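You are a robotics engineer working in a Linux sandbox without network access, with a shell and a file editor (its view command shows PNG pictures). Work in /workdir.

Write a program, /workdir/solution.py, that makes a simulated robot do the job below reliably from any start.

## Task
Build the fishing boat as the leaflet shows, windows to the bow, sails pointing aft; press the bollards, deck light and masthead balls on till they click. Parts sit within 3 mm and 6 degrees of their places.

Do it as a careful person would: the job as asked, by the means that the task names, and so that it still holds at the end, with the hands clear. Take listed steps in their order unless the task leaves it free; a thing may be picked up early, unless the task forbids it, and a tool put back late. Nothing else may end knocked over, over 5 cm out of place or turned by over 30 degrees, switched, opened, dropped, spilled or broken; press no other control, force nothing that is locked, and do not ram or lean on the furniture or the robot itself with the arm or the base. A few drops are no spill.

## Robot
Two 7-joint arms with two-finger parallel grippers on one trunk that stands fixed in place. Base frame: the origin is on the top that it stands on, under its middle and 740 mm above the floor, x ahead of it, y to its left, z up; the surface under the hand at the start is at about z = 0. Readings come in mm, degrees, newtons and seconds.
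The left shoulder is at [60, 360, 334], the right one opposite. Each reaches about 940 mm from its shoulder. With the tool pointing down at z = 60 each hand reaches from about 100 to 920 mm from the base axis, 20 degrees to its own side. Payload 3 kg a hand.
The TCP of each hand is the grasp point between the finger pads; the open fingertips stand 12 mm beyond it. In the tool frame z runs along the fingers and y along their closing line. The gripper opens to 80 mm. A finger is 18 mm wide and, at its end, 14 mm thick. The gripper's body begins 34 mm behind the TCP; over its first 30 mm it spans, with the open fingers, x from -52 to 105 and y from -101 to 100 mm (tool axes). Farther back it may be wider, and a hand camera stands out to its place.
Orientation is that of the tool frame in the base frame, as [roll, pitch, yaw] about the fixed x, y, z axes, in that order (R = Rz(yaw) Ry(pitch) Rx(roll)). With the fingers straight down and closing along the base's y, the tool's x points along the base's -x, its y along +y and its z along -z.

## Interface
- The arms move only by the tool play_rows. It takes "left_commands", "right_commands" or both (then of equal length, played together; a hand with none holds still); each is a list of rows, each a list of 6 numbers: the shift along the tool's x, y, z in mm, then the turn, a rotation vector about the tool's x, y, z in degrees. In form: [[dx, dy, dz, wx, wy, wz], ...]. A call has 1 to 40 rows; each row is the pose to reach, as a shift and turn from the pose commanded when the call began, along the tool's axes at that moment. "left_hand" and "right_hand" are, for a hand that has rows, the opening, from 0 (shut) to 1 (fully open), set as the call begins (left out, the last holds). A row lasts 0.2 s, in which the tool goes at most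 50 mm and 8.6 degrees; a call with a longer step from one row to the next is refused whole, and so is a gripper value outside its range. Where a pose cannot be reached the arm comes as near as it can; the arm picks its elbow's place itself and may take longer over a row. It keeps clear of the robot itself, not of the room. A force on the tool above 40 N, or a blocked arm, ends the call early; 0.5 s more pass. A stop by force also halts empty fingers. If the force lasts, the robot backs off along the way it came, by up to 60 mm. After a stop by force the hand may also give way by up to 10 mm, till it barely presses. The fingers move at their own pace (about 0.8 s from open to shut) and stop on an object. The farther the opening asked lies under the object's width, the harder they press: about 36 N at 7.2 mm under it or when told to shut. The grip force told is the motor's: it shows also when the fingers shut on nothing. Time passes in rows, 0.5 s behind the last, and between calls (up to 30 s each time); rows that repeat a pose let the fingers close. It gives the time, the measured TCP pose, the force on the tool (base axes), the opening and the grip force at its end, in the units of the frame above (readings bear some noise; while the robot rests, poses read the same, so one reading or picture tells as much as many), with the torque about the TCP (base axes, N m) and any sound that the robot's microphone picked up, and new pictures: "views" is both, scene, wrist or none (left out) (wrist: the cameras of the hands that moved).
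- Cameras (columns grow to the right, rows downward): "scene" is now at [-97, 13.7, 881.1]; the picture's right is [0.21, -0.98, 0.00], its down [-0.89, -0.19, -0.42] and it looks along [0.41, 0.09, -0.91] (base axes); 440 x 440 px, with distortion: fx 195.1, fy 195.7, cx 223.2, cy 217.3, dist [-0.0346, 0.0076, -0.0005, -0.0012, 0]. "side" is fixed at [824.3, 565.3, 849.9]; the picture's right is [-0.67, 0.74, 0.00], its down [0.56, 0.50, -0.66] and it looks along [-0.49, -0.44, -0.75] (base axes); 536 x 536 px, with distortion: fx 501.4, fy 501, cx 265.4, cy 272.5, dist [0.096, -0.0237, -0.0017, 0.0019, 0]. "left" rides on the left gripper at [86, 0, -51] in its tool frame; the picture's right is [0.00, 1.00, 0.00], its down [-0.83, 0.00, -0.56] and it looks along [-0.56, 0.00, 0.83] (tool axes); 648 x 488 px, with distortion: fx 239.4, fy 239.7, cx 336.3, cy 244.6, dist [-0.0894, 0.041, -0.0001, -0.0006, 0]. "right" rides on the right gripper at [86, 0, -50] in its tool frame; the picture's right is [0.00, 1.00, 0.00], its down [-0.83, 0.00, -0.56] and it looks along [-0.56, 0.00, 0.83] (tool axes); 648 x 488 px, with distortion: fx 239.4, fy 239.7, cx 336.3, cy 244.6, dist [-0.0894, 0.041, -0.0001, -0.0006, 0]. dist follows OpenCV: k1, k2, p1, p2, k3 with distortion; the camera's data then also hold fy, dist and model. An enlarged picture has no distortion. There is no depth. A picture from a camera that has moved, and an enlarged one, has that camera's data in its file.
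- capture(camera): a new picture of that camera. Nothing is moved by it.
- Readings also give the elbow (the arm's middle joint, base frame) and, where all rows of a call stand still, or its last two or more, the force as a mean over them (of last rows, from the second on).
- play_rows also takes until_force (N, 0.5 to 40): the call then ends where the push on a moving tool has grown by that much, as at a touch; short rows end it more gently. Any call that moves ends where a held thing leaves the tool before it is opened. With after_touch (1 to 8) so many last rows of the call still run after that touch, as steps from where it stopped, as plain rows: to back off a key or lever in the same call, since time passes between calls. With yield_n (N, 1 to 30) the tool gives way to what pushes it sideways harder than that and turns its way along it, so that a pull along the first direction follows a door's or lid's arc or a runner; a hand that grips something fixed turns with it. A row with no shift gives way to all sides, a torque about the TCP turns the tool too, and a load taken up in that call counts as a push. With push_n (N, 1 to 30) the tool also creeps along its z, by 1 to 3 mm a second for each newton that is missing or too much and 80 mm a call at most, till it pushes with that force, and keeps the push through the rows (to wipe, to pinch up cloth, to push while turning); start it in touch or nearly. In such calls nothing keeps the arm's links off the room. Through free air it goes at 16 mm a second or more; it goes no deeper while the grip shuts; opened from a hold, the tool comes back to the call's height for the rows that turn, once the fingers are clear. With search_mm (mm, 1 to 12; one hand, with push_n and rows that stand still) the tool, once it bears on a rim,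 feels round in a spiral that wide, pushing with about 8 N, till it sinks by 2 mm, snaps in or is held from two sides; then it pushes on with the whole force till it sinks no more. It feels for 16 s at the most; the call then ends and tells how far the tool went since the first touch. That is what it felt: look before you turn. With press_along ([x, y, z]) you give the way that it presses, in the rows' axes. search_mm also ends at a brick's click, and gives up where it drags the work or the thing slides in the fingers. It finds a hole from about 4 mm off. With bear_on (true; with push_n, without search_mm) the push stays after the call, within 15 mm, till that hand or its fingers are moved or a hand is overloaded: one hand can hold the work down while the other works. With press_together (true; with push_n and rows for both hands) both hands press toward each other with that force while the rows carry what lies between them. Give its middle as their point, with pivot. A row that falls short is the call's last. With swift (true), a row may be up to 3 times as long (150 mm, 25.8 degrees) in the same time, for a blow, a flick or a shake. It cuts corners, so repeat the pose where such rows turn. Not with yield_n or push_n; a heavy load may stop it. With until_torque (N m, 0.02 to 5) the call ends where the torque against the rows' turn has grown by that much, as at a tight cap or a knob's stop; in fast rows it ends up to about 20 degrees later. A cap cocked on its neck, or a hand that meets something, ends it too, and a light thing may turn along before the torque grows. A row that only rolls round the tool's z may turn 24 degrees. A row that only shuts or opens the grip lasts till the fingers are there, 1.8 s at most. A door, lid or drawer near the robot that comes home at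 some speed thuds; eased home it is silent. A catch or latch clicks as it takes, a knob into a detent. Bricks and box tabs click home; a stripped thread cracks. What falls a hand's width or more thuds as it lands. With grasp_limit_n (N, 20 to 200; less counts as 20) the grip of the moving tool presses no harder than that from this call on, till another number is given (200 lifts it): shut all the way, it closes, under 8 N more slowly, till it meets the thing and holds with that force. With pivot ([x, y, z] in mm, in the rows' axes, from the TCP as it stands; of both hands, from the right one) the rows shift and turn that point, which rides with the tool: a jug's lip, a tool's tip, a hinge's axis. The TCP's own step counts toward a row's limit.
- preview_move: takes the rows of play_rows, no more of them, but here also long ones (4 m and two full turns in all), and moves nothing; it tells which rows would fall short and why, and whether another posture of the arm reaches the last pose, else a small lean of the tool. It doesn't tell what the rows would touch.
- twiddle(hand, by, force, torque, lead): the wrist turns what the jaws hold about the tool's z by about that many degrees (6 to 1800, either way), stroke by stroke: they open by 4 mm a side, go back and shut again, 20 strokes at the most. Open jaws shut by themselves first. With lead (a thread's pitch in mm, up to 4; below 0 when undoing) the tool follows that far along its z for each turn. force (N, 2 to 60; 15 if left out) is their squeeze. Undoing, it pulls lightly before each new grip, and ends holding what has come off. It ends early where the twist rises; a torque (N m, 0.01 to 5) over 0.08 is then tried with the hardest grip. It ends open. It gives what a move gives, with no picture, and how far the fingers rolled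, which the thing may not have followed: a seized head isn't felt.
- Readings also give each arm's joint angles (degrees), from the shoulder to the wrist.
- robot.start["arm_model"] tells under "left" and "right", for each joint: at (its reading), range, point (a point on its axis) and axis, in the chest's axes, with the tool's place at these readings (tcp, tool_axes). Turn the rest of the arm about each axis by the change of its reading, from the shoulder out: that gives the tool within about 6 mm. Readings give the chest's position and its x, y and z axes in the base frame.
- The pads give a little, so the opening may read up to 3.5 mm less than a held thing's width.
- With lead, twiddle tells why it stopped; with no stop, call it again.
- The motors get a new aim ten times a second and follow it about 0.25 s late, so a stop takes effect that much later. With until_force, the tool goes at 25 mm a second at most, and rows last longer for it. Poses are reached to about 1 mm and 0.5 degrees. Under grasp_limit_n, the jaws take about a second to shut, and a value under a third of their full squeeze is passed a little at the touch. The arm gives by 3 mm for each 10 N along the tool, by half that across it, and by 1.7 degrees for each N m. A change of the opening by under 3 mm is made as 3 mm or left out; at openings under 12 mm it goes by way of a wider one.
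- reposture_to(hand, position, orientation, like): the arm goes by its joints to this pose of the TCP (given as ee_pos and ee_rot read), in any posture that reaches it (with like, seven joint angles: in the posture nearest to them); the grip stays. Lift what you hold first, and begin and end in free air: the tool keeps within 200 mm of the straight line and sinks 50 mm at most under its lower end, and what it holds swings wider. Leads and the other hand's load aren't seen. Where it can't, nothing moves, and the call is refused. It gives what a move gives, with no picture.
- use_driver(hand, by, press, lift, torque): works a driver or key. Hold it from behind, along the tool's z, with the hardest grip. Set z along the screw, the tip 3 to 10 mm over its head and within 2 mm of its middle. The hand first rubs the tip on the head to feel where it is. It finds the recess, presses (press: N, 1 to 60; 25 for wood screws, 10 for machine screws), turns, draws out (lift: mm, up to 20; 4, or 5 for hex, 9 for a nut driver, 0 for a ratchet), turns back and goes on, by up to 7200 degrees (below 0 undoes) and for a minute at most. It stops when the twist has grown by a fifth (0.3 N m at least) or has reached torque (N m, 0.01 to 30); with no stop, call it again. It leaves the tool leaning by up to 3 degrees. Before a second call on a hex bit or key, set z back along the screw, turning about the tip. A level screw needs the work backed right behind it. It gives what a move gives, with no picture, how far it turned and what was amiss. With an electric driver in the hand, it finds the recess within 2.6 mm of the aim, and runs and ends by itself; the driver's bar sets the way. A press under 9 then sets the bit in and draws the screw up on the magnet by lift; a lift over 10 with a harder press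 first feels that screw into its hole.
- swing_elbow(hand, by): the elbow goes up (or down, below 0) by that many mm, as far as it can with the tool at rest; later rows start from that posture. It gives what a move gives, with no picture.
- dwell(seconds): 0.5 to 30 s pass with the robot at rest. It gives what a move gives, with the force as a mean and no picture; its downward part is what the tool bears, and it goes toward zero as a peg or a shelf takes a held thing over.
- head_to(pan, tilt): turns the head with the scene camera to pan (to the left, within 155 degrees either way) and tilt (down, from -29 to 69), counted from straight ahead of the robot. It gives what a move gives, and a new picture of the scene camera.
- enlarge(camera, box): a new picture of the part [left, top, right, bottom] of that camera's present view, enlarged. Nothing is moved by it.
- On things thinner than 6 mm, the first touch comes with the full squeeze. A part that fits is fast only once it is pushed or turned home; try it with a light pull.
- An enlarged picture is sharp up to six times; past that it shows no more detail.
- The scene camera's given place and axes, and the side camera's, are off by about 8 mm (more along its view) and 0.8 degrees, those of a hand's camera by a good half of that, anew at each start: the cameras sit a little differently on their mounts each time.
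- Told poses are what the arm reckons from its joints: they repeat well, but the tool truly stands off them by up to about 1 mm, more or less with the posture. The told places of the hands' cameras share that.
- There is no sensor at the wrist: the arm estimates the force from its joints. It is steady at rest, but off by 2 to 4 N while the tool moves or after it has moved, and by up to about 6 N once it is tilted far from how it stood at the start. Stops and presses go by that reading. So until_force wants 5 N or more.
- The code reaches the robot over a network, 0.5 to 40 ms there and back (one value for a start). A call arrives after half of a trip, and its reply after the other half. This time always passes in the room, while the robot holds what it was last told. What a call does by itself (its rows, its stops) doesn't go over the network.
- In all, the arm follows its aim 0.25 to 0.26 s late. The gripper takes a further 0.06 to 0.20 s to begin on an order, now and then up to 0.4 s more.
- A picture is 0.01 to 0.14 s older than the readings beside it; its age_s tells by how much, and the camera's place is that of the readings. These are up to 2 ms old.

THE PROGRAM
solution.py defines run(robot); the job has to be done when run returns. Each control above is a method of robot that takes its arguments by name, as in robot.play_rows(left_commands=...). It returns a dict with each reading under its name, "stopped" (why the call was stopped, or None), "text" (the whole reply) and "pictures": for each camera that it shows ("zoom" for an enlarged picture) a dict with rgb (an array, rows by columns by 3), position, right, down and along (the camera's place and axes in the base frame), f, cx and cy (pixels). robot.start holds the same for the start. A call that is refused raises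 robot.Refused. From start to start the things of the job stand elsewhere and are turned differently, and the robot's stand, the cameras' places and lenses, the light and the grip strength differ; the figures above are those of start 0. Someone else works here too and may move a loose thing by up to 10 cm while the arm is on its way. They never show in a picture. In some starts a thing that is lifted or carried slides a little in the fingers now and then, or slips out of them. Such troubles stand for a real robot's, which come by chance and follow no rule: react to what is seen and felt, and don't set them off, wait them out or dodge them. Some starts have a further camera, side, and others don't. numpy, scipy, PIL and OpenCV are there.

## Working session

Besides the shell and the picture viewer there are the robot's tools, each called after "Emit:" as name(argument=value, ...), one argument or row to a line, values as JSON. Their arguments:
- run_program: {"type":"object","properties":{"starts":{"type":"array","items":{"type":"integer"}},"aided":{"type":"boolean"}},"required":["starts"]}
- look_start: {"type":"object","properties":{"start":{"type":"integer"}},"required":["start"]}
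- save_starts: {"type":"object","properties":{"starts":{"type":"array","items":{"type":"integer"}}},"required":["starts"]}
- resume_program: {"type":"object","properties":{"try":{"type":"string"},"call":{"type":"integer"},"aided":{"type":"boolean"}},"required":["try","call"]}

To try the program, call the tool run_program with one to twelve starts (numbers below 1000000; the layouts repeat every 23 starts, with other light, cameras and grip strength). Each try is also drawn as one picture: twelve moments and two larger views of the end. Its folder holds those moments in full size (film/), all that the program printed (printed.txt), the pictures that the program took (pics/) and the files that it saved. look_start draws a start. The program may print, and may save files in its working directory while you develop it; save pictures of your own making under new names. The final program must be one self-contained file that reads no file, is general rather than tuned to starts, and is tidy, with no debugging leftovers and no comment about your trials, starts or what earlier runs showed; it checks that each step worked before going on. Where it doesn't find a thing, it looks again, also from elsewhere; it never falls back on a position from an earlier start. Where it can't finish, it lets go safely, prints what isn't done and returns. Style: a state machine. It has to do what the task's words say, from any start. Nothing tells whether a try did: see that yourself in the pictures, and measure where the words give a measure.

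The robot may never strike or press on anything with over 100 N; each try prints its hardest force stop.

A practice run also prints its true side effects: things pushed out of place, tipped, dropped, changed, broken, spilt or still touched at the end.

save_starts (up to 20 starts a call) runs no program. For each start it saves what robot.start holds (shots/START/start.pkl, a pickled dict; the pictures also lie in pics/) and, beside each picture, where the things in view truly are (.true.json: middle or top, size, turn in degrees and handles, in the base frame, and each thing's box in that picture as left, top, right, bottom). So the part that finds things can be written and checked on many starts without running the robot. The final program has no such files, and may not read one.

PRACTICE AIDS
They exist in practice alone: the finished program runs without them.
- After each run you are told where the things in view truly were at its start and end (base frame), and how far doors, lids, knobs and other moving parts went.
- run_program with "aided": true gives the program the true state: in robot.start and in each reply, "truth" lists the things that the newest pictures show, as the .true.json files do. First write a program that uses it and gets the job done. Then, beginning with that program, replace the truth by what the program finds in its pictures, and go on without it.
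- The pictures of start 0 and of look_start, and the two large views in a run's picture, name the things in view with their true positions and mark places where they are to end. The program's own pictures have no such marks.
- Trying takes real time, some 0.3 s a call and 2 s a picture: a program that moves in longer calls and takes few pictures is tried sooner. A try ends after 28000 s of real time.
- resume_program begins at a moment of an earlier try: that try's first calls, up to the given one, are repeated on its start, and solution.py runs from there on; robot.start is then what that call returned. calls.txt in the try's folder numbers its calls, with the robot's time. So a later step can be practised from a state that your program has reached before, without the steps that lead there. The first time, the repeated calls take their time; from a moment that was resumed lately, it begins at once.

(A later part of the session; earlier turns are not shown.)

```bash
cd /workdir && pkill -f p5.py; rm -rf runs/034_*/pics runs/034_*/film; mkdir -p bak/src_18 && cp src/*.py bak/src_18/ && python3 build.py dev/tail.py dev/opt.py && python3 -c "import ast;ast.parse(open('solution.py').read())"
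```

```text
(no output)
```

Emit:
run_program(
  starts=[3,73,21,96,115,116,117,120,125,128,129,133],
  aided=true,
)

```text
start 3: the program ran to its end; ended at 1090 s after 758 calls; force stops 0; side effects: none; picture: runs/036_start3/film.png
truly, at the start (base frame, mm): boat hull middle [288.0, 55.0, 68.0], turned -90.0 degrees; deckhouse middle [217.0, -316.0, 13.0], turned 109.0 degrees; wheelhouse middle [456.0, -49.0, 16.0], turned 26.0 degrees; cabin roof middle [95.0, -175.0, 8.0], turned -119.0 degrees; red side lamp middle [429.0, 352.0, 9.0], turned 16.0 degrees; green side lamp middle [176.0, 403.0, 9.0], turned -78.0 degrees; smokestack middle [450.0, -247.0, 23.0], turned 58.0 degrees; teal fish load middle [429.0, -143.0, 12.0], turned -3.0 degrees; orange fish load middle [408.0, 70.0, 12.0], turned 96.0 degrees; winch drum middle [278.0, -207.0, 11.0], turned -127.0 degrees; mast middle [363.0, 430.0, 82.0], turned -66.0 degrees; orange sail middle [284.0, 434.0, 54.0], turned -66.0 degrees; mast middle [301.0, 567.0, 82.0], turned -66.0 degrees; white sail middle [242.0, 528.0, 48.0], turned -66.0 degrees; mast collar middle [491.0, 255.0, 8.0], turned -74.0 degrees; deck light middle [81.0, 43.0, 8.0], turned -80.0 degrees
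truly, at the end (base frame, mm): boat hull middle [287.0, 55.0, 68.0], turned -90.0 degrees; deckhouse middle [287.0, 122.0, 75.0], turned -90.0 degrees; wheelhouse middle [287.0, 99.0, 104.0], turned -90.0 degrees; cabin roof middle [287.0, 99.0, 128.0], turned 90.0 degrees; red side lamp middle [308.0, 99.0, 137.0], turned -58.0 degrees; green side lamp middle [266.0, 99.0, 137.0], turned -14.0 degrees; smokestack middle [287.0, 146.0, 111.0], turned 121.0 degrees; teal fish load middle [287.0, 44.0, 74.0], turned 91.0 degrees; orange fish load middle [288.0, 6.0, 74.0], turned 91.0 degrees; winch drum middle [289.0, -84.0, 73.0], turned 158.0 degrees; mast middle [288.0, -44.0, 132.0], turned -113.0 degrees; orange sail middle [288.0, -9.0, 143.0], turned -89.0 degrees; mast middle [287.0, 192.0, 132.0], turned -147.0 degrees; white sail middle [287.0, 216.0, 133.0], turned -90.0 degrees; mast collar middle [288.0, -46.0, 94.0], turned -91.0 degrees; deck light middle [287.0, 99.0, 139.0], turned -165.0 degrees
left 0 real 2205 | 6 [496] plan: no way to bring the green side lamp to its place; [522] plan: no way to bring the green side lamp to its place; [552] plan: no way to bring the green side lamp to its place; [577] plan: no way to bring the green side lamp to its place

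start 73: the program ran to its end; ended at 884 s after 700 calls; force stops 1, the hardest at 40 N; side effects: none; picture: runs/036_start73/film.png
truly, at the start (base frame, mm): boat hull middle [223.0, 17.0, 68.0], turned -103.0 degrees; deckhouse middle [260.0, -296.0, 13.0], turned -148.0 degrees; wheelhouse middle [18.0, -147.0, 16.0], turned -131.0 degrees; cabin roof middle [421.0, -183.0, 8.0], turned -1.0 degrees; red side lamp middle [169.0, 243.0, 9.0], turned -1.0 degrees; green side lamp middle [288.0, 237.0, 9.0], turned 96.0 degrees; smokestack middle [374.0, -10.0, 23.0], turned 39.0 degrees; teal fish load middle [250.0, -388.0, 12.0], turned 104.0 degrees; orange fish load middle [494.0, -175.0, 12.0], turned 157.0 degrees; winch drum middle [398.0, -259.0, 11.0], turned -18.0 degrees; mast middle [448.0, 264.0, 82.0], turned -94.0 degrees; orange sail middle [380.0, 304.0, 54.0], turned -94.0 degrees; mast middle [458.0, 413.0, 82.0], turned -94.0 degrees; white sail middle [388.0, 408.0, 48.0], turned -94.0 degrees; mast collar middle [236.0, 397.0, 8.0], turned -71.0 degrees; deck light middle [166.0, -383.0, 8.0], turned -143.0 degrees
truly, at the end (base frame, mm): boat hull middle [224.0, 17.0, 68.0], turned -104.0 degrees; deckhouse middle [240.0, 83.0, 75.0], turned -104.0 degrees; wheelhouse middle [235.0, 60.0, 104.0], turned -104.0 degrees; cabin roof middle [234.0, 60.0, 128.0], turned 75.0 degrees; red side lamp middle [254.0, 54.0, 137.0], turned 60.0 degrees; green side lamp middle [214.0, 65.0, 137.0], turned 23.0 degrees; smokestack middle [245.0, 106.0, 111.0], turned 52.0 degrees; teal fish load middle [221.0, 6.0, 74.0], turned 76.0 degrees; orange fish load middle [212.0, -31.0, 74.0], turned -104.0 degrees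; winch drum middle [191.0, -119.0, 73.0], turned -106.0 degrees; mast middle [200.0, -79.0, 132.0], turned 15.0 degrees; orange sail middle [209.0, -45.0, 143.0], turned -105.0 degrees; mast middle [256.0, 151.0, 132.0], turned -147.0 degrees; white sail middle [263.0, 174.0, 133.0], turned -106.0 degrees; mast collar middle [200.0, -81.0, 94.0], turned -129.0 degrees; deck light middle [234.0, 60.0, 140.0], turned -124.0 degrees
left 0 real 1855 | 2 [278] carry: a part slipped in the right hand; [337] take: a part slipped in the right hand

start 21: the program ran to its end; ended at 883 s after 705 calls; force stops 0; side effects: none; picture: runs/036_start21/film.png
truly, at the start (base frame, mm): boat hull middle [285.0, -10.0, 68.0], turned -90.0 degrees; deckhouse middle [324.0, -380.0, 13.0], turned 140.0 degrees; wheelhouse middle [155.0, -133.0, 16.0], turned -6.0 degrees; cabin roof middle [188.0, -298.0, 8.0], turned -132.0 degrees; red side lamp middle [182.0, 188.0, 9.0], turned 84.0 degrees; green side lamp middle [254.0, 422.0, 9.0], turned 134.0 degrees; smokestack middle [377.0, -106.0, 23.0], turned -129.0 degrees; teal fish load middle [459.0, 52.0, 12.0], turned -166.0 degrees; orange fish load middle [605.0, -228.0, 12.0], turned -40.0 degrees; winch drum middle [310.0, -244.0, 11.0], turned -105.0 degrees; mast middle [390.0, 233.0, 82.0], turned -117.0 degrees; orange sail middle [345.0, 298.0, 54.0], turned -117.0 degrees; mast middle [460.0, 366.0, 82.0], turned -117.0 degrees; white sail middle [393.0, 390.0, 48.0], turned -117.0 degrees; mast collar middle [206.0, 262.0, 8.0], turned 87.0 degrees; deck light middle [195.0, -186.0, 8.0], turned 57.0 degrees
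truly, at the end (base frame, mm): boat hull middle [285.0, -10.0, 68.0], turned -90.0 degrees; deckhouse middle [285.0, 57.0, 75.0], turned -90.0 degrees; wheelhouse middle [285.0, 34.0, 104.0], turned -90.0 degrees; cabin roof middle [285.0, 34.0, 128.0], turned -90.0 degrees; red side lamp middle [305.0, 34.0, 137.0], turned 98.0 degrees; green side lamp middle [264.0, 34.0, 137.0], turned -166.0 degrees; smokestack middle [285.0, 81.0, 111.0], turned -135.0 degrees; teal fish load middle [285.0, -22.0, 74.0], turned 90.0 degrees; orange fish load middle [286.0, -60.0, 74.0], turned -90.0 degrees; winch drum middle [285.0, -149.0, 73.0], turned -121.0 degrees; mast middle [285.0, -109.0, 132.0], turned -78.0 degrees; orange sail middle [286.0, -73.0, 143.0], turned -91.0 degrees; mast middle [285.0, 128.0, 132.0], turned -109.0 degrees; white sail middle [285.0, 152.0, 133.0], turned -89.0 degrees; mast collar middle [285.0, -110.0, 94.0], turned 146.0 degrees; deck light middle [285.0, 34.0, 139.0], turned 15.0 degrees
left 0 real 1827 | 0

start 96: the program ran to its end; ended at 1148 s after 963 calls; force stops 0; side effects: none; picture: runs/036_start96/film.png
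truly, at the start (base frame, mm): boat hull middle [223.0, 17.0, 68.0], turned -103.0 degrees; deckhouse middle [260.0, -296.0, 13.0], turned -148.0 degrees; wheelhouse middle [18.0, -147.0, 16.0], turned -131.0 degrees; cabin roof middle [421.0, -183.0, 8.0], turned -1.0 degrees; red side lamp middle [169.0, 243.0, 9.0], turned -1.0 degrees; green side lamp middle [288.0, 237.0, 9.0], turned 96.0 degrees; smokestack middle [374.0, -10.0, 23.0], turned 39.0 degrees; teal fish load middle [250.0, -388.0, 12.0], turned 104.0 degrees; orange fish load middle [494.0, -175.0, 12.0], turned 157.0 degrees; winch drum middle [398.0, -259.0, 11.0], turned -18.0 degrees; mast middle [448.0, 264.0, 82.0], turned -94.0 degrees; orange sail middle [380.0, 304.0, 54.0], turned -94.0 degrees; mast middle [458.0, 413.0, 82.0], turned -94.0 degrees; white sail middle [388.0, 408.0, 48.0], turned -94.0 degrees; mast collar middle [236.0, 397.0, 8.0], turned -71.0 degrees; deck light middle [166.0, -383.0, 8.0], turned -143.0 degrees
truly, at the end (base frame, mm): boat hull middle [223.0, 17.0, 68.0], turned -103.0 degrees; deckhouse middle [239.0, 84.0, 75.0], turned -103.0 degrees; wheelhouse middle [234.0, 60.0, 104.0], turned -104.0 degrees; cabin roof middle [233.0, 60.0, 128.0], turned 80.0 degrees; red side lamp middle [253.0, 57.0, 137.0], turned 58.0 degrees; green side lamp middle [214.0, 64.0, 137.0], turned 23.0 degrees; smokestack middle [245.0, 106.0, 111.0], turned 42.0 degrees; teal fish load middle [221.0, 5.0, 74.0], turned 77.0 degrees; orange fish load middle [212.0, -30.0, 74.0], turned -104.0 degrees; winch drum middle [191.0, -118.0, 73.0], turned -91.0 degrees; mast middle [200.0, -79.0, 132.0], turned 13.0 degrees; orange sail middle [209.0, -44.0, 143.0],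 turned -105.0 degrees; mast middle [255.0, 152.0, 132.0], turned -147.0 degrees; white sail middle [261.0, 175.0, 133.0], turned -105.0 degrees; mast collar middle [200.0, -80.0, 94.0], turned 56.0 degrees; deck light middle [233.0, 71.0, 138.0], turned -177.0 degrees
left 0 real 2244 | 4 [172] take: the part is not where it was; [356] take: a part slipped in the right hand; [655] search: a part is nowhere to be seen; [806] take: a part slipped in the left hand

start 115: the program ran to its end; ended at 831 s after 640 calls; force stops 0; side effects: none; picture: runs/036_start115/film.png
truly, at the start (base frame, mm): boat hull middle [285.0, 39.0, 68.0], turned -90.0 degrees; deckhouse middle [132.0, -169.0, 13.0], turned -37.0 degrees; wheelhouse middle [432.0, -172.0, 16.0], turned -67.0 degrees; cabin roof middle [278.0, -305.0, 8.0], turned -59.0 degrees; red side lamp middle [362.0, 593.0, 9.0], turned -5.0 degrees; green side lamp middle [371.0, 528.0, 9.0], turned -174.0 degrees; smokestack middle [400.0, -322.0, 23.0], turned 97.0 degrees; teal fish load middle [105.0, -67.0, 12.0], turned -122.0 degrees; orange fish load middle [537.0, -184.0, 12.0], turned 130.0 degrees; winch drum middle [486.0, 61.0, 11.0], turned 165.0 degrees; mast middle [474.0, 205.0, 82.0], turned -88.0 degrees; orange sail middle [403.0, 239.0, 54.0], turned -88.0 degrees; mast middle [469.0, 355.0, 82.0], turned -88.0 degrees; white sail middle [399.0, 342.0, 48.0], turned -88.0 degrees; mast collar middle [390.0, 415.0, 8.0], turned -80.0 degrees; deck light middle [410.0, -95.0, 8.0], turned 17.0 degrees
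truly, at the end (base frame, mm): boat hull middle [285.0, 39.0, 68.0], turned -90.0 degrees; deckhouse middle [284.0, 107.0, 75.0], turned -90.0 degrees; wheelhouse middle [285.0, 84.0, 104.0], turned -91.0 degrees; cabin roof middle [285.0, 84.0, 128.0], turned -90.0 degrees; red side lamp middle [306.0, 83.0, 137.0], turned 86.0 degrees; green side lamp middle [265.0, 84.0, 137.0], turned 36.0 degrees; smokestack middle [285.0, 130.0, 111.0], turned 153.0 degrees; teal fish load middle [285.0, 27.0, 74.0], turned 90.0 degrees; orange fish load middle [284.0, -11.0, 74.0], turned 90.0 degrees; winch drum middle [285.0, -100.0, 73.0], turned 105.0 degrees; mast middle [285.0, -60.0, 132.0], turned -168.0 degrees; orange sail middle [284.0, -25.0, 143.0], turned -89.0 degrees; mast middle [285.0, 177.0, 132.0], turned -105.0 degrees; white sail middle [285.0, 201.0, 134.0], turned -89.0 degrees; mast collar middle [285.0, -62.0, 94.0], turned -172.0 degrees; deck light middle [285.0, 83.0, 139.0], turned -1.0 degrees
left 0 real 1616 | 0

start 116: the program ran to its end; ended at 835 s after 671 calls; force stops 0; side effects: none; picture: runs/036_start116/film.png
truly, at the start (base frame, mm): boat hull middle [330.0, 69.0, 68.0], turned 89.0 degrees; deckhouse middle [82.0, -149.0, 13.0], turned 102.0 degrees; wheelhouse middle [243.0, -348.0, 16.0], turned 153.0 degrees; cabin roof middle [130.0, 91.0, 8.0], turned -104.0 degrees; red side lamp middle [494.0, 340.0, 9.0], turned 6.0 degrees; green side lamp middle [539.0, 441.0, 9.0], turned -77.0 degrees; smokestack middle [441.0, -44.0, 23.0], turned -34.0 degrees; teal fish load middle [455.0, -293.0, 12.0], turned 68.0 degrees; orange fish load middle [494.0, 33.0, 12.0], turned 107.0 degrees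; winch drum middle [374.0, -221.0, 11.0], turned 99.0 degrees; mast middle [436.0, 346.0, 82.0], turned -89.0 degrees; orange sail middle [366.0, 381.0, 54.0], turned -89.0 degrees; mast middle [434.0, 496.0, 82.0], turned -89.0 degrees; white sail middle [364.0, 485.0, 48.0], turned -89.0 degrees; mast collar middle [472.0, 247.0, 8.0], turned 25.0 degrees; deck light middle [445.0, -214.0, 8.0], turned -63.0 degrees
truly, at the end (base frame, mm): boat hull middle [330.0, 69.0, 68.0], turned 89.0 degrees; deckhouse middle [329.0, 1.0, 75.0], turned -91.0 degrees; wheelhouse middle [329.0, 25.0, 104.0], turned 88.0 degrees; cabin roof middle [329.0, 25.0, 128.0], turned 89.0 degrees; red side lamp middle [309.0, 25.0, 137.0], turned 51.0 degrees; green side lamp middle [349.0, 24.0, 137.0], turned -78.0 degrees; smokestack middle [328.0, -22.0, 111.0], turned -3.0 degrees; teal fish load middle [330.0, 80.0, 74.0], turned 89.0 degrees; orange fish load middle [331.0, 118.0, 74.0], turned -90.0 degrees; winch drum middle [332.0, 208.0, 73.0], turned -108.0 degrees; mast middle [331.0, 168.0, 132.0], turned -101.0 degrees; orange sail middle [331.0, 132.0, 143.0], turned 90.0 degrees; mast middle [328.0, -69.0, 132.0], turned -154.0 degrees; white sail middle [328.0, -94.0, 133.0], turned 90.0 degrees; mast collar middle [332.0, 169.0, 94.0], turned -11.0 degrees; deck light middle [329.0, 25.0, 139.0], turned 43.0 degrees
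left 0 real 1634 | 1 [73] take: the part is not where it was

start 117: the program ran to its end; ended at 875 s after 688 calls; force stops 0; side effects: none; picture: runs/036_start117/film.png
truly, at the start (base frame, mm): boat hull middle [282.0, 99.0, 68.0], turned -88.0 degrees; deckhouse middle [138.0, -198.0, 13.0], turned 69.0 degrees; wheelhouse middle [260.0, -379.0, 16.0], turned -7.0 degrees; cabin roof middle [148.0, -36.0, 8.0], turned 168.0 degrees; red side lamp middle [265.0, 487.0, 9.0], turned 96.0 degrees; green side lamp middle [289.0, 374.0, 9.0], turned -94.0 degrees; smokestack middle [506.0, -252.0, 23.0], turned 171.0 degrees; teal fish load middle [247.0, -154.0, 12.0], turned -38.0 degrees; orange fish load middle [393.0, -54.0, 12.0], turned -159.0 degrees; winch drum middle [414.0, 94.0, 11.0], turned -105.0 degrees; mast middle [430.0, 359.0, 82.0], turned -92.0 degrees; orange sail middle [361.0, 397.0, 54.0], turned -92.0 degrees; mast middle [435.0, 509.0, 82.0], turned -92.0 degrees; white sail middle [365.0, 501.0, 48.0], turned -92.0 degrees; mast collar middle [215.0, 336.0, 8.0], turned 19.0 degrees; deck light middle [245.0, -223.0, 8.0], turned 83.0 degrees
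truly, at the end (base frame, mm): boat hull middle [281.0, 100.0, 68.0], turned -88.0 degrees; deckhouse middle [278.0, 167.0, 75.0], turned -88.0 degrees; wheelhouse middle [279.0, 144.0, 104.0], turned -88.0 degrees; cabin roof middle [279.0, 144.0, 128.0], turned 95.0 degrees; red side lamp middle [300.0, 146.0, 137.0], turned 68.0 degrees; green side lamp middle [259.0, 142.0, 137.0], turned -122.0 degrees; smokestack middle [277.0, 191.0, 111.0], turned -126.0 degrees; teal fish load middle [281.0, 88.0, 74.0], turned -88.0 degrees; orange fish load middle [282.0, 51.0, 74.0], turned 93.0 degrees; winch drum middle [287.0, -40.0, 73.0], turned -163.0 degrees; mast middle [286.0, 1.0, 132.0], turned -118.0 degrees; orange sail middle [284.0, 36.0, 143.0], turned -87.0 degrees; mast middle [275.0, 237.0, 132.0], turned -150.0 degrees; white sail middle [274.0, 261.0, 133.0], turned -88.0 degrees; mast collar middle [286.0, -1.0, 94.0], turned -6.0 degrees; deck light middle [279.0, 144.0, 139.0], turned 2.0 degrees
left 0 real 1691 | 0

start 120: the program ran to its end; ended at 921 s after 752 calls; force stops 0; side effects: none; picture: runs/036_start120/film.png
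truly, at the start (base frame, mm): boat hull middle [304.0, 110.0, 68.0], turned -93.0 degrees; deckhouse middle [130.0, -29.0, 13.0], turned -3.0 degrees; wheelhouse middle [405.0, -197.0, 16.0], turned -21.0 degrees; cabin roof middle [419.0, -394.0, 8.0], turned 33.0 degrees; red side lamp middle [644.0, 330.0, 9.0], turned 0.0 degrees; green side lamp middle [198.0, 187.0, 9.0], turned -30.0 degrees; smokestack middle [506.0, -307.0, 23.0], turned 29.0 degrees; teal fish load middle [420.0, 49.0, 12.0], turned -123.0 degrees; orange fish load middle [131.0, -169.0, 12.0], turned 93.0 degrees; winch drum middle [148.0, 84.0, 11.0], turned 167.0 degrees; mast middle [363.0, 383.0, 82.0], turned -94.0 degrees; orange sail middle [296.0, 424.0, 54.0], turned -94.0 degrees; mast middle [374.0, 533.0, 82.0], turned -94.0 degrees; white sail middle [303.0, 528.0, 48.0], turned -94.0 degrees; mast collar middle [521.0, 353.0, 8.0], turned 143.0 degrees; deck light middle [270.0, -122.0, 8.0], turned 99.0 degrees
truly, at the end (base frame, mm): boat hull middle [303.0, 111.0, 68.0], turned -93.0 degrees; deckhouse middle [307.0, 179.0, 75.0], turned 88.0 degrees; wheelhouse middle [306.0, 155.0, 104.0], turned -92.0 degrees; cabin roof middle [305.0, 155.0, 128.0], turned 89.0 degrees; red side lamp middle [326.0, 155.0, 137.0], turned -92.0 degrees; green side lamp middle [284.0, 156.0, 137.0], turned -47.0 degrees; smokestack middle [308.0, 202.0, 111.0], turned 42.0 degrees; teal fish load middle [302.0, 100.0, 74.0], turned -93.0 degrees; orange fish load middle [300.0, 62.0, 74.0], turned -92.0 degrees; winch drum middle [296.0, -28.0, 73.0], turned 75.0 degrees; mast middle [299.0, 12.0, 132.0], turned -32.0 degrees; orange sail middle [300.0, 47.0, 143.0], turned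 -92.0 degrees; mast middle [310.0, 248.0, 132.0], turned -123.0 degrees; white sail middle [311.0, 273.0, 134.0], turned -92.0 degrees; mast collar middle [299.0, 10.0, 94.0], turned 126.0 degrees; deck light middle [305.0, 155.0, 139.0], turned -18.0 degrees
left 0 real 1906 | 0

start 125: the program ran to its end; ended at 815 s after 645 calls; force stops 0; side effects: none; picture: runs/036_start125/film.png
truly, at the start (base frame, mm): boat hull middle [285.0, -110.0, 68.0], turned -90.0 degrees; deckhouse middle [343.0, -579.0, 13.0], turned 71.0 degrees; wheelhouse middle [425.0, -244.0, 16.0], turned 72.0 degrees; cabin roof middle [90.0, -233.0, 8.0], turned 14.0 degrees; red side lamp middle [163.0, -12.0, 9.0], turned 150.0 degrees; green side lamp middle [338.0, 114.0, 9.0], turned -166.0 degrees; smokestack middle [375.0, -425.0, 23.0], turned -120.0 degrees; teal fish load middle [407.0, -23.0, 12.0], turned 40.0 degrees; orange fish load middle [313.0, -340.0, 12.0], turned 82.0 degrees; winch drum middle [426.0, -314.0, 11.0], turned 84.0 degrees; mast middle [389.0, 191.0, 82.0], turned -77.0 degrees; orange sail middle [313.0, 210.0, 54.0], turned -77.0 degrees; mast middle [356.0, 337.0, 82.0], turned -77.0 degrees; white sail middle [290.0, 312.0, 48.0], turned -77.0 degrees; mast collar middle [575.0, 186.0, 8.0], turned 80.0 degrees; deck light middle [248.0, -491.0, 8.0], turned -114.0 degrees
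truly, at the end (base frame, mm): boat hull middle [285.0, -111.0, 68.0], turned -90.0 degrees; deckhouse middle [285.0, -44.0, 75.0], turned 90.0 degrees; wheelhouse middle [285.0, -67.0, 104.0], turned -90.0 degrees; cabin roof middle [285.0, -66.0, 128.0], turned 90.0 degrees; red side lamp middle [306.0, -66.0, 137.0], turned 151.0 degrees; green side lamp middle [265.0, -66.0, 137.0], turned 135.0 degrees; smokestack middle [285.0, -20.0, 111.0], turned -89.0 degrees; teal fish load middle [286.0, -123.0, 74.0], turned 90.0 degrees; orange fish load middle [285.0, -159.0, 74.0], turned 90.0 degrees; winch drum middle [285.0, -250.0, 73.0], turned 69.0 degrees; mast middle [286.0, -211.0, 132.0], turned -121.0 degrees; orange sail middle [286.0, -175.0, 143.0], turned -91.0 degrees; mast middle [285.0, 27.0, 132.0], turned -17.0 degrees; white sail middle [285.0, 52.0, 133.0], turned -90.0 degrees; mast collar middle [285.0, -212.0, 94.0], turned 6.0 degrees; deck light middle [285.0, -66.0, 140.0], turned 1.0 degrees
left 0 real 1582 | 0

start 128: the program ran to its end; ended at 819 s after 636 calls; force stops 0; side effects: none; picture: runs/036_start128/film.png
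truly, at the start (base frame, mm): boat hull middle [285.0, -10.0, 68.0], turned -90.0 degrees; deckhouse middle [273.0, -457.0, 13.0], turned -104.0 degrees; wheelhouse middle [388.0, -214.0, 16.0], turned -150.0 degrees; cabin roof middle [399.0, -114.0, 8.0], turned 87.0 degrees; red side lamp middle [114.0, -28.0, 9.0], turned 122.0 degrees; green side lamp middle [221.0, 343.0, 9.0], turned 119.0 degrees; smokestack middle [423.0, -290.0, 23.0], turned 166.0 degrees; teal fish load middle [235.0, -312.0, 12.0], turned -103.0 degrees; orange fish load middle [492.0, -184.0, 12.0], turned 180.0 degrees; winch drum middle [58.0, -113.0, 11.0], turned -57.0 degrees; mast middle [456.0, 275.0, 82.0], turned -101.0 degrees; orange sail middle [395.0, 324.0, 54.0], turned -101.0 degrees; mast middle [485.0, 422.0, 82.0], turned -101.0 degrees; white sail middle [414.0, 425.0, 48.0], turned -101.0 degrees; mast collar middle [166.0, 128.0, 8.0], turned -72.0 degrees; deck light middle [126.0, -98.0, 8.0], turned 5.0 degrees
truly, at the end (base frame, mm): boat hull middle [285.0, -11.0, 68.0], turned -90.0 degrees; deckhouse middle [285.0, 57.0, 75.0], turned 90.0 degrees; wheelhouse middle [285.0, 34.0, 104.0], turned -90.0 degrees; cabin roof middle [285.0, 34.0, 128.0], turned 90.0 degrees; red side lamp middle [305.0, 34.0, 137.0], turned 166.0 degrees; green side lamp middle [264.0, 34.0, 137.0], turned 165.0 degrees; smokestack middle [284.0, 80.0, 111.0], turned -149.0 degrees; teal fish load middle [285.0, -22.0, 74.0], turned 91.0 degrees; orange fish load middle [284.0, -60.0, 74.0], turned -90.0 degrees; winch drum middle [285.0, -150.0, 73.0], turned -105.0 degrees; mast middle [286.0, -111.0, 132.0], turned -148.0 degrees; orange sail middle [285.0, -75.0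, 143.0], turned -89.0 degrees; mast middle [284.0, 127.0, 132.0], turned 170.0 degrees; white sail middle [284.0, 151.0, 134.0], turned -88.0 degrees; mast collar middle [285.0, -112.0, 94.0], turned 133.0 degrees; deck light middle [285.0, 33.0, 139.0], turned -16.0 degrees
left 0 real 1567 | 1 [602] take: the part is not where it was

start 129: the program ran to its end; ended at 904 s after 721 calls; force stops 0; side effects: none; picture: runs/036_start129/film.png
truly, at the start (base frame, mm): boat hull middle [278.0, 78.0, 68.0], turned 91.0 degrees; deckhouse middle [142.0, -100.0, 13.0], turned 151.0 degrees; wheelhouse middle [143.0, -235.0, 16.0], turned 135.0 degrees; cabin roof middle [108.0, 106.0, 8.0], turned 20.0 degrees; red side lamp middle [385.0, 103.0, 9.0], turned -5.0 degrees; green side lamp middle [472.0, 308.0, 9.0], turned -137.0 degrees; smokestack middle [385.0, -42.0, 23.0], turned 3.0 degrees; teal fish load middle [299.0, -388.0, 12.0], turned 144.0 degrees; orange fish load middle [354.0, -160.0, 12.0], turned -59.0 degrees; winch drum middle [470.0, -132.0, 11.0], turned -129.0 degrees; mast middle [363.0, 346.0, 82.0], turned -68.0 degrees; orange sail middle [285.0, 353.0, 54.0], turned -68.0 degrees; mast middle [307.0, 485.0, 82.0], turned -68.0 degrees; white sail middle [246.0, 449.0, 48.0], turned -68.0 degrees; mast collar middle [117.0, 225.0, 8.0], turned -17.0 degrees; deck light middle [401.0, 28.0, 8.0], turned 89.0 degrees
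truly, at the end (base frame, mm): boat hull middle [278.0, 77.0, 68.0], turned 91.0 degrees; deckhouse middle [279.0, 9.0, 75.0], turned -89.0 degrees; wheelhouse middle [279.0, 33.0, 104.0], turned 91.0 degrees; cabin roof middle [279.0, 33.0, 128.0], turned -88.0 degrees; red side lamp middle [259.0, 32.0, 137.0], turned -18.0 degrees; green side lamp middle [300.0, 34.0, 137.0], turned -151.0 degrees; smokestack middle [279.0, -14.0, 111.0], turned 1.0 degrees; teal fish load middle [278.0, 88.0, 74.0], turned -89.0 degrees; orange fish load middle [278.0, 126.0, 74.0], turned 89.0 degrees; winch drum middle [276.0, 216.0, 73.0], turned -83.0 degrees; mast middle [277.0, 178.0, 132.0], turned -63.0 degrees; orange sail middle [278.0, 143.0, 144.0], turned 91.0 degrees; mast middle [280.0, -61.0, 132.0], turned -162.0 degrees; white sail middle [280.0, -85.0, 133.0], turned 90.0 degrees; mast collar middle [277.0, 179.0, 94.0], turned 44.0 degrees; deck light middle [279.0, 33.0, 139.0], turned -13.0 degrees
left 0 real 1934 | 0

start 133: the program ran to its end; ended at 1059 s after 819 calls; force stops 0; side effects: none; picture: runs/036_start133/film.png
truly, at the start (base frame, mm): boat hull middle [195.0, 75.0, 68.0], turned 62.0 degrees; deckhouse middle [479.0, -138.0, 13.0], turned 93.0 degrees; wheelhouse middle [439.0, -321.0, 16.0], turned 87.0 degrees; cabin roof middle [444.0, -417.0, 8.0], turned 73.0 degrees; red side lamp middle [366.0, 126.0, 9.0], turned 80.0 degrees; green side lamp middle [391.0, 237.0, 9.0], turned -151.0 degrees; smokestack middle [151.0, -152.0, 23.0], turned -17.0 degrees; teal fish load middle [97.0, -201.0, 12.0], turned -13.0 degrees; orange fish load middle [229.0, -230.0, 12.0], turned 102.0 degrees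; winch drum middle [632.0, -158.0, 11.0], turned 164.0 degrees; mast middle [339.0, 328.0, 82.0], turned -80.0 degrees; orange sail middle [264.0, 351.0, 54.0], turned -80.0 degrees; mast middle [314.0, 476.0, 82.0], turned -80.0 degrees; white sail middle [247.0, 454.0, 48.0], turned -80.0 degrees; mast collar middle [528.0, 348.0, 8.0], turned -134.0 degrees; deck light middle [303.0, -499.0, 8.0], turned -166.0 degrees
truly, at the end (base frame, mm): boat hull middle [196.0, 75.0, 68.0], turned 62.0 degrees; deckhouse middle [164.0, 15.0, 75.0], turned -118.0 degrees; wheelhouse middle [175.0, 36.0, 104.0], turned 62.0 degrees; cabin roof middle [175.0, 35.0, 128.0], turned -118.0 degrees; red side lamp middle [157.0, 45.0, 137.0], turned 82.0 degrees; green side lamp middle [193.0, 26.0, 137.0], turned -134.0 degrees; smokestack middle [153.0, -6.0, 111.0], turned -12.0 degrees; teal fish load middle [202.0, 85.0, 74.0], turned 62.0 degrees; orange fish load middle [219.0, 118.0, 74.0], turned -118.0 degrees; winch drum middle [262.0, 198.0, 73.0], turned -180.0 degrees; mast middle [243.0, 162.0, 132.0], turned -93.0 degrees; orange sail middle [227.0, 130.0, 143.0], turned 63.0 degrees; mast middle [132.0, -47.0, 132.0], turned -108.0 degrees; white sail middle [120.0, -68.0, 134.0], turned 62.0 degrees; mast collar middle [243.0, 163.0, 94.0], turned 108.0 degrees; deck light middle [175.0, 36.0, 139.0], turned -37.0 degrees
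left 0 real 2120 | 0
```

```bash
cd /workdir && grep -n "deck light" runs/036_start96/log.txt | grep "==" | awk '{print $1,$3}' | tr '\n' ' ' | sed 's/[0-9]*://g' | cut -c1-1200; echo; python3 dev/tt.py 36_96 0 963 "deck light"
```

```text
[344] plan [344] approach [350] take [356] recover [358] search [364] search [364] plan [364] approach [369] take [375] carry [378] sight [380] aim [382] press [387] lift_off [388] sight [390] aim [396] press [401] lift_off [402] sight [404] aim [406] press [411] lift_off [412] sight [414] aim [416] press [421] lift_off [422] sight [424] aim [430] press [436] lift_off [437] sight [439] aim [445] press [450] lift_off [451] sight [453] aim [457] press [476] let_go [478] check [482] push_home [501] check [501] push_home [520] check 

36_96 376 deck lig [362, -244, 268] y-135 t162 | 377 deck lig [232, 63, 189] y-169 t157 | 381 deck lig [230, 62, 150] y-169 t157 | 383 deck lig [230, 62, 146] y-169 t157 | 393 deck lig [233, 61, 150] y-169 t156 | 412 deck lig [229, 64, 187] y-169 t157 | 422 deck lig [232, 64, 186] y-169 t156 | 446 deck lig [233, 59, 147] y-170 t156 | 451 deck lig [232, 60, 185] y-170 t156 | 454 deck lig [228, 64, 150] y-170 t156 | 458 deck lig [228, 65, 144] y-171 t156 | 461 deck lig [227, 67, 141] y-172 t156 | 477 deck lig [226, 68, 138] y-175 t156 | 728 deck lig [231, 70, 138] y-176 t156
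```

```bash
cd /workdir && bash dev/seg.sh 36_3 0 500 "cramped|ASIDE|survey|green side" | cut -c1-150 | tail -12;  python3 dev/tt.py 36_3 0 963 "green side lamp"
```

```text
[47] == survey winch drum t=63 m311
[47] transfer: ASIDE deckhouse left cost 15.6 (pick 14.7 place 0.9) w54/80 grip [42.6 0 24.4][1, -1, 0, 7, -1, 32] tilt 21 slant 21/21 q [ 64. 30. 12.
[47] transfer: ASIDE deckhouse left cost 16.2 (pick 15.1 place 1.1) w54/80 grip [34.9 0 22.3][0, 1, 0, 11, 0, 31] tilt 21 slant 21/21 q [ 56. 33. 20. 
[47] transfer: ASIDE deck light right cost 26.1 (pick 13.1 place 12.5) w16/76 grip [-8.1 0 0.6][-1, 24, 0, 2, 0, 1] tilt 102 slant 12/12 q [ 2. 50. 76
[47] transfer: ASIDE deck light right cost 26.0 (pick 13.1 place 12.3) w16/76 grip [-8.1 0 0.6][-1, 24, 0, 2, 0, 1] tilt 102 slant 12/12 q [ 2. 50. 76
[47] transfer: ASIDE green side lamp left cost 23.1 (pick 19.5 place 3.6) w13/74 grip [ 2.9 0 15.5][-1, -24, -1, 3, 0, -4] tilt 48 slant 48/48 q [-20.
[192] transfer: ASIDE deckhouse left cost 17.0 (pick 14.9 place 0.6) w54/79 grip [50.4 0 24.2][0, -1, 0, -9, 0, 29] tilt 19 slant 19/19 q [ 46. 35. 28
[207] transfer: ASIDE deckhouse left cost 14.1 (pick 13.6 place 0.5) w54/80 grip [-21. 0 23.8][-1, -2, 0, -19, 2, -24] tilt 20 slant 22/20 q [ 48. 63.
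[213] transfer: ASIDE deckhouse left cost 12.5 (pick 11.9 place 0.6) w54/72 grip [-27.3 0 22.4][0, -1, 0, -11, 1, -11] tilt 17 slant 19/17 q [ 48. 70.
[339] transfer: ASIDE deck light right cost 26.4 (pick 13.1 place 12.6) w16/76 grip [-7.9 0 -0.9][0, 24, 0, 2, 0, 1] tilt 101 slant 11/11 q [ -2. 70. 
[496] == plan green side lamp t=722 m311
[496] BLOCKED no way to bring the green side lamp to its place
36_3 0 green si [176, 403, 9] y-78 t0 | 628 green si [179, 411, 9] y-78 t0 | 629 green si [222, 397, 83] y-78 t0 | 630 green si [285, 302, 320] y-36 t37 | 631 green si [442, -219, 83] y-59 t1 | 633 green si [439, -222, 15] y-59 t0 | 634 green si [441, -220, 9] y-59 t1 | 648 green si [385, 77, 271] y-3 t7 | 649 green si [266, 98, 187] y-13 t0 | 653 green si [266, 99, 147] y-13 t0 | 655 green si [266, 99, 138] y-13 t0
```

```bash
cd /workdir && bash dev/seg.sh 36_96 344 392 | grep -v "rows1 \[.* 1\.[34] " | cut -c1-170; bash dev/seg.sh 36_96 453 521 "==|measure|heard" | cut -c1-150; python3 dev/n5.py 36_96 344 392
```

```text
[344] measure_fitted: 1 cover 0.85 share 0.85 off [-0.07, 0.03, -0.27] [0, -0.1, 0.6]
[344] == plan deck light t=436 m286
[344] transfer: NONE
[344] transfer: ASIDE deck light right cost 40.5 (pick 26.1 place 14.4) w16/62 grip [-9.2 0 -2.6][2, -16, 2, -8, 0, 6] tilt 143 slant 53/53 q [ -3. 7. 7. 158. -11. 68. -2
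[344] transfer: left cost 5.5 (pick 1.5 place 2.5) w16/28 grip [-5.7 0 13. ] tilt 90 slant 0/90 q [ 66. 37. -3. 103. 3. 40. 91.] -> [ 35. 31. 5. 117. 30. 117. 17.] z 142 
[344] == approach deck light t=436 m286
[348] r rows1 [0. 0 0. 0 0. 0.] right_hand=0.77 -> [251.4, -374.7, 91.7] F [0.6, -3.0, -0.4] w 61.8 0.2
[350] find_again: (175.36 -379.24 7.90 | yaw -156.8 lean 90)
[350] == take deck light t=448 m286
[351] r rows5 [-8.2 -0.2 54.5 0.1 0.2 0 ] uf=10 -> [213.8, -385.0, 52.8] F [0.8, -1.9, 1.9] w 61.8 0.2
[352] triangulate: 2 (175.44 -379.22 8.18 | yaw -95.2 lean 90) [-14.03, 15.24, 55.23]
[353] r rows10 [-8.2 -0.5 47.5 0.1 0.2 0.1] uf=10 -> [183.1, -394.2, 17.6] F [2.2, 0.4, 1.9] w 61.8 0
[354] triangulate: 3 (175.36 -379.25 7.96 | yaw -80.5 lean 90) [-5.41, 16.45, 8.47]
[355] r rows1 [0. 0 0. 0 0. 0.] right_hand=0 -> [182.3, -394.3, 17.6] F [2.6, 0.1, 0.9] w 14.7 23.4
[356] r rows9 [ 17.4 -0.1 -101.1 0 0. 0 ] -> [231.5, -381.0, 70.7] F [-0.3, -1.3, -0.4] w 0 17.5 stopped in row 7 (right hand): the held thing left the tool; the commande
[356] BLOCKED a part slipped in the right hand
[356] == recover deck light t=457 m286
[357] r rows1 [0. 0 0. 0 0. 0.] right_hand=0 -> [231.4, -380.7, 70.7] F [-0.2, -1.6, 0] w 0 17.6
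[358] r rows3 [ 4.9 0 -28.5 0 0. 0 ] -> [250.4, -375.7, 92.0] F [-1.0, -2.6, 1.0] w 0 17.5
[358] == search deck light t=459 m286
[358] next_target: [ 240. -350. 0.] missing ['deck light']
[364] identify: [ 207.8 -385.3 12. ] r11
[364] == search deck light t=468 m286
[364] == plan deck light t=468 m286
[364] transfer: left cost 9.5 (pick 8.8 place 0.6) w16/28 grip [ 2.6 0 15.4] tilt 40 slant 40/40 q [69. 54. 4. 76. 47. 52. 70.] -> [ 56. 3. 0 137. 8. 80. 8.] z 144 idle 0
[364] == approach deck light t=468 m286
[367] l rows1 [0. 0 0. 0 0. 0.] left_hand=0.35 -> [211.2, -385.2, 90.9] F [1.2, -1.4, 1.5] w 29.4 0.1
[369] find_again: (208.81 -385.84 -0.00 | yaw 0 lean 0)
[369] == take deck light t=474 m286
[370] l rows4 [-26.1 0.7 30.8 -0.2 0.2 0 ] uf=10 -> [211.4, -384.6, 50.2] F [0.8, -1.4, 0.5] w 29.4 0.1
[371] triangulate: 2 (208.86 -385.81 0.02 | yaw 30 lean 0) [-30.35, 0.27, 40.13]
[372] l rows7 [-22.4 0.3 26.7 0 -0.2 0.2] uf=10 -> [210.5, -384.2, 15.4] F [1.7, -1.0, 2.6] w 29.3 0.1
[373] triangulate: 3 (208.89 -385.81 0.23 | yaw 30 lean 0) [-8.22, -0.81, 13.15]
[374] l rows1 [0. 0 0. 0 0. 0.] left_hand=0 -> [210.5, -384.2, 15.4] F [2.1, -1.6, 1.6] w 15.4 24.1
[375] l rows7 [ 48.6 0.1 -57.5 0 0. 0 ] -> [210.3, -384.2, 90.2] F [1.3, -2.3, 0.3] w 15.4 24.0
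[375] == carry deck light t=483 m286
[378] measure_grip: [0, 0.1, 0, 0, 0, 0] share 0.27 0.36 part (234.13 60.75 178.30 | yaw -43.4 lean 0.1)
[378] == sight deck light t=486 m286
[380] measure_seat: (233.16 60.35 128.63 | yaw -103.5 lean 0) hull (223.17 18.55 0.62 | yaw -103.5 lean 0)
[380] == aim deck light t=486 m286
[381] l rows5 [-24.5 -0.9 29.9 0 -0.1 0 ] uf=14 -> [234.7, 58.6, 154.9] F [1.9, -2.1, -0.1] w 15.4 24.1
[382] measure_grip: [0, 0, 0, 0, 0, 0] share 0.11 0.33 part (233.03 60.39 139.35 | yaw -43.4 lean 0.3)
[382] == press deck light t=489 m286
[383] l rows7 [-5.8 0 6.9 0 0. 0 ] uf=7 -> [234.3, 58.7, 151.4] F [0.4, -1.5, 0.8] w 15.4 23.7 stopped in row 6 (left hand): the force on the tool changed by as much as w
[384] l rows1 [-0.7 -0.1 1.2 0 0. 0 ] -> [234.3, 58.7, 151.4] F [-0.2, -0.5, 4.2] w 15.4 23.9
[387] measure_grip: [0, 0, 0, 0, 0, 0] share 0.21 0.32 part (232.78 60.29 136.16 | yaw -43.4 lean 0.2)
[387] == lift_off deck light t=493 m286
[388] l rows4 [ 27.1 0 -32.3 0 0. 0 ] -> [234.0, 59.4, 193.2] F [0.6, -1.5, 0.7] w 15.2 24.6
[388] == sight deck light t=494 m286
[390] measure_seat: (233.24 60.87 128.57 | yaw -103.5 lean 0) hull (223.27 19.09 0.56 | yaw -103.5 lean 0)
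[390] == aim deck light t=494 m286
[391] l rows5 [-26.4 0.1 27.7 0 0.2 0 ] uf=14 -> [235.6, 57.8, 155.0] F [1.0, -0.3, 1.0] w 15.2 24.3
[392] measure_grip: [0, 0, 0, 0, 0, 0] share 0.17 0.33 part (233.87 59.41 139.51 | yaw -43.4 lean 0.2)
[453] measure_seat: (233.16 60.67 128.50 | yaw -103.5 lean 0.1) hull (223.17 18.97 0.46 | yaw -103.5 lean 0.1)
[453] == aim deck light t=538 m286
[455] measure_grip: [0, 0, 0, 0, 0, 0] share 0.31 0.30 part (231.03 61.99 139.64 | yaw -43.4 lean 0.1)
[457] measure_grip: [0, 0, 0, 0, 0, 0] share 0.30 0.33 part (230.96 63.36 139.13 | yaw -43.4 lean 0.1)
[457] == press deck light t=541 m286
[467] measure_grip: [0, -0.1, 0, 0, 0, 0] share 0.30 0.30 part (229.50 65.45 128.43 | yaw -43.4 lean 0)
[476] measure_grip: [0, 0.1, 0, 0, 0, 0] share 0.33 0.35 part (229.82 65.35 128.11 | yaw -43.3 lean 0.4)
[476] == let_go deck light t=555 m286
[478] == check deck light t=557 m286
[479] measure_fitted: 1 cover 0.37 share 0.13 off [0, 0.01, 0] [0, 0, 0]
[482] measure_fitted: 2 cover 0.36 share 0.13 off [-0.02, 0, -0.02] [0, 0, 0]
[482] == push_home deck light t=559 m286
[501] == check deck light t=578 m286
[501] == push_home deck light t=578 m286
[520] == check deck light t=595 m286
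[520] == plan red side lamp t=595 m286
[520] == approach red side lamp t=595 m286
[(344, ['inspect', 'close_view']), (350, ['find_again', 'close_view']), (352, ['take', 'close_view']), (354, ['take', 'close_view']), (364, ['w', 'identify']), (369, ['find_again', 'close_view']), (371, ['take', 'close_view']), (373, ['take', 'close_view']), (378, ['measure_grip', 'close_view']), (380, ['w', 'measure_seat']), (382, ['measure_grip', 'close_view']), (387, ['measure_grip', 'close_view']), (390, ['w', 'measure_seat']), (392, ['measure_grip', 'close_view'])]
```

```bash
cd /workdir && python3 dev/n4.py 36_96 "deck light" 369 371 373 378; python3 - <<'E'
import sys; sys.argv=['x']
exec(open('/workdir/dev/ev.py').read())
for c in calls_of('36_96'):
    if 354<=c[0]<=376 and isinstance(c[3],dict) and c[3].get('truth'):
        _print(c[0],[(np.int_(t['centre']).tolist(),t.get('tilt')) for t in c[3]['truth'] if 'light' in t['name']],end=' ')
E
```

```text
354 [([166, -383, 8], 90)] 355 [([169, -397, 8], 90)] 356 [([205, -387, 10], 158)] 357 [([205, -387, 10], 157)] 358 [([205, -387, 10], 157)] 359 [([205, -387, 10], 157)] 360 [([205, -387, 10], 157)] 361 [([205, -387, 10], 157)] 362 [([205, -387, 10], 157)] 363 [([205, -387, 10], 157)] 364 [([205, -387, 10], 157)] 365 [([205, -387, 10], 157)] 366 [([205, -387, 10], 157)] 367 [([205, -387, 10], 157)] 368 [([205, -387, 10], 157)] 369 [([205, -387, 10], 157)] 370 [([205, -387, 10], 157)] 371 [([205, -387, 10], 157)] 372 [([205, -387, 10], 157)] 373 [([205, -387, 10], 157)] 374 [([205, -387, 10], 157)] 375 [([205, -387, 85], 157)] 376 [([362, -244, 268], 162)] 
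```

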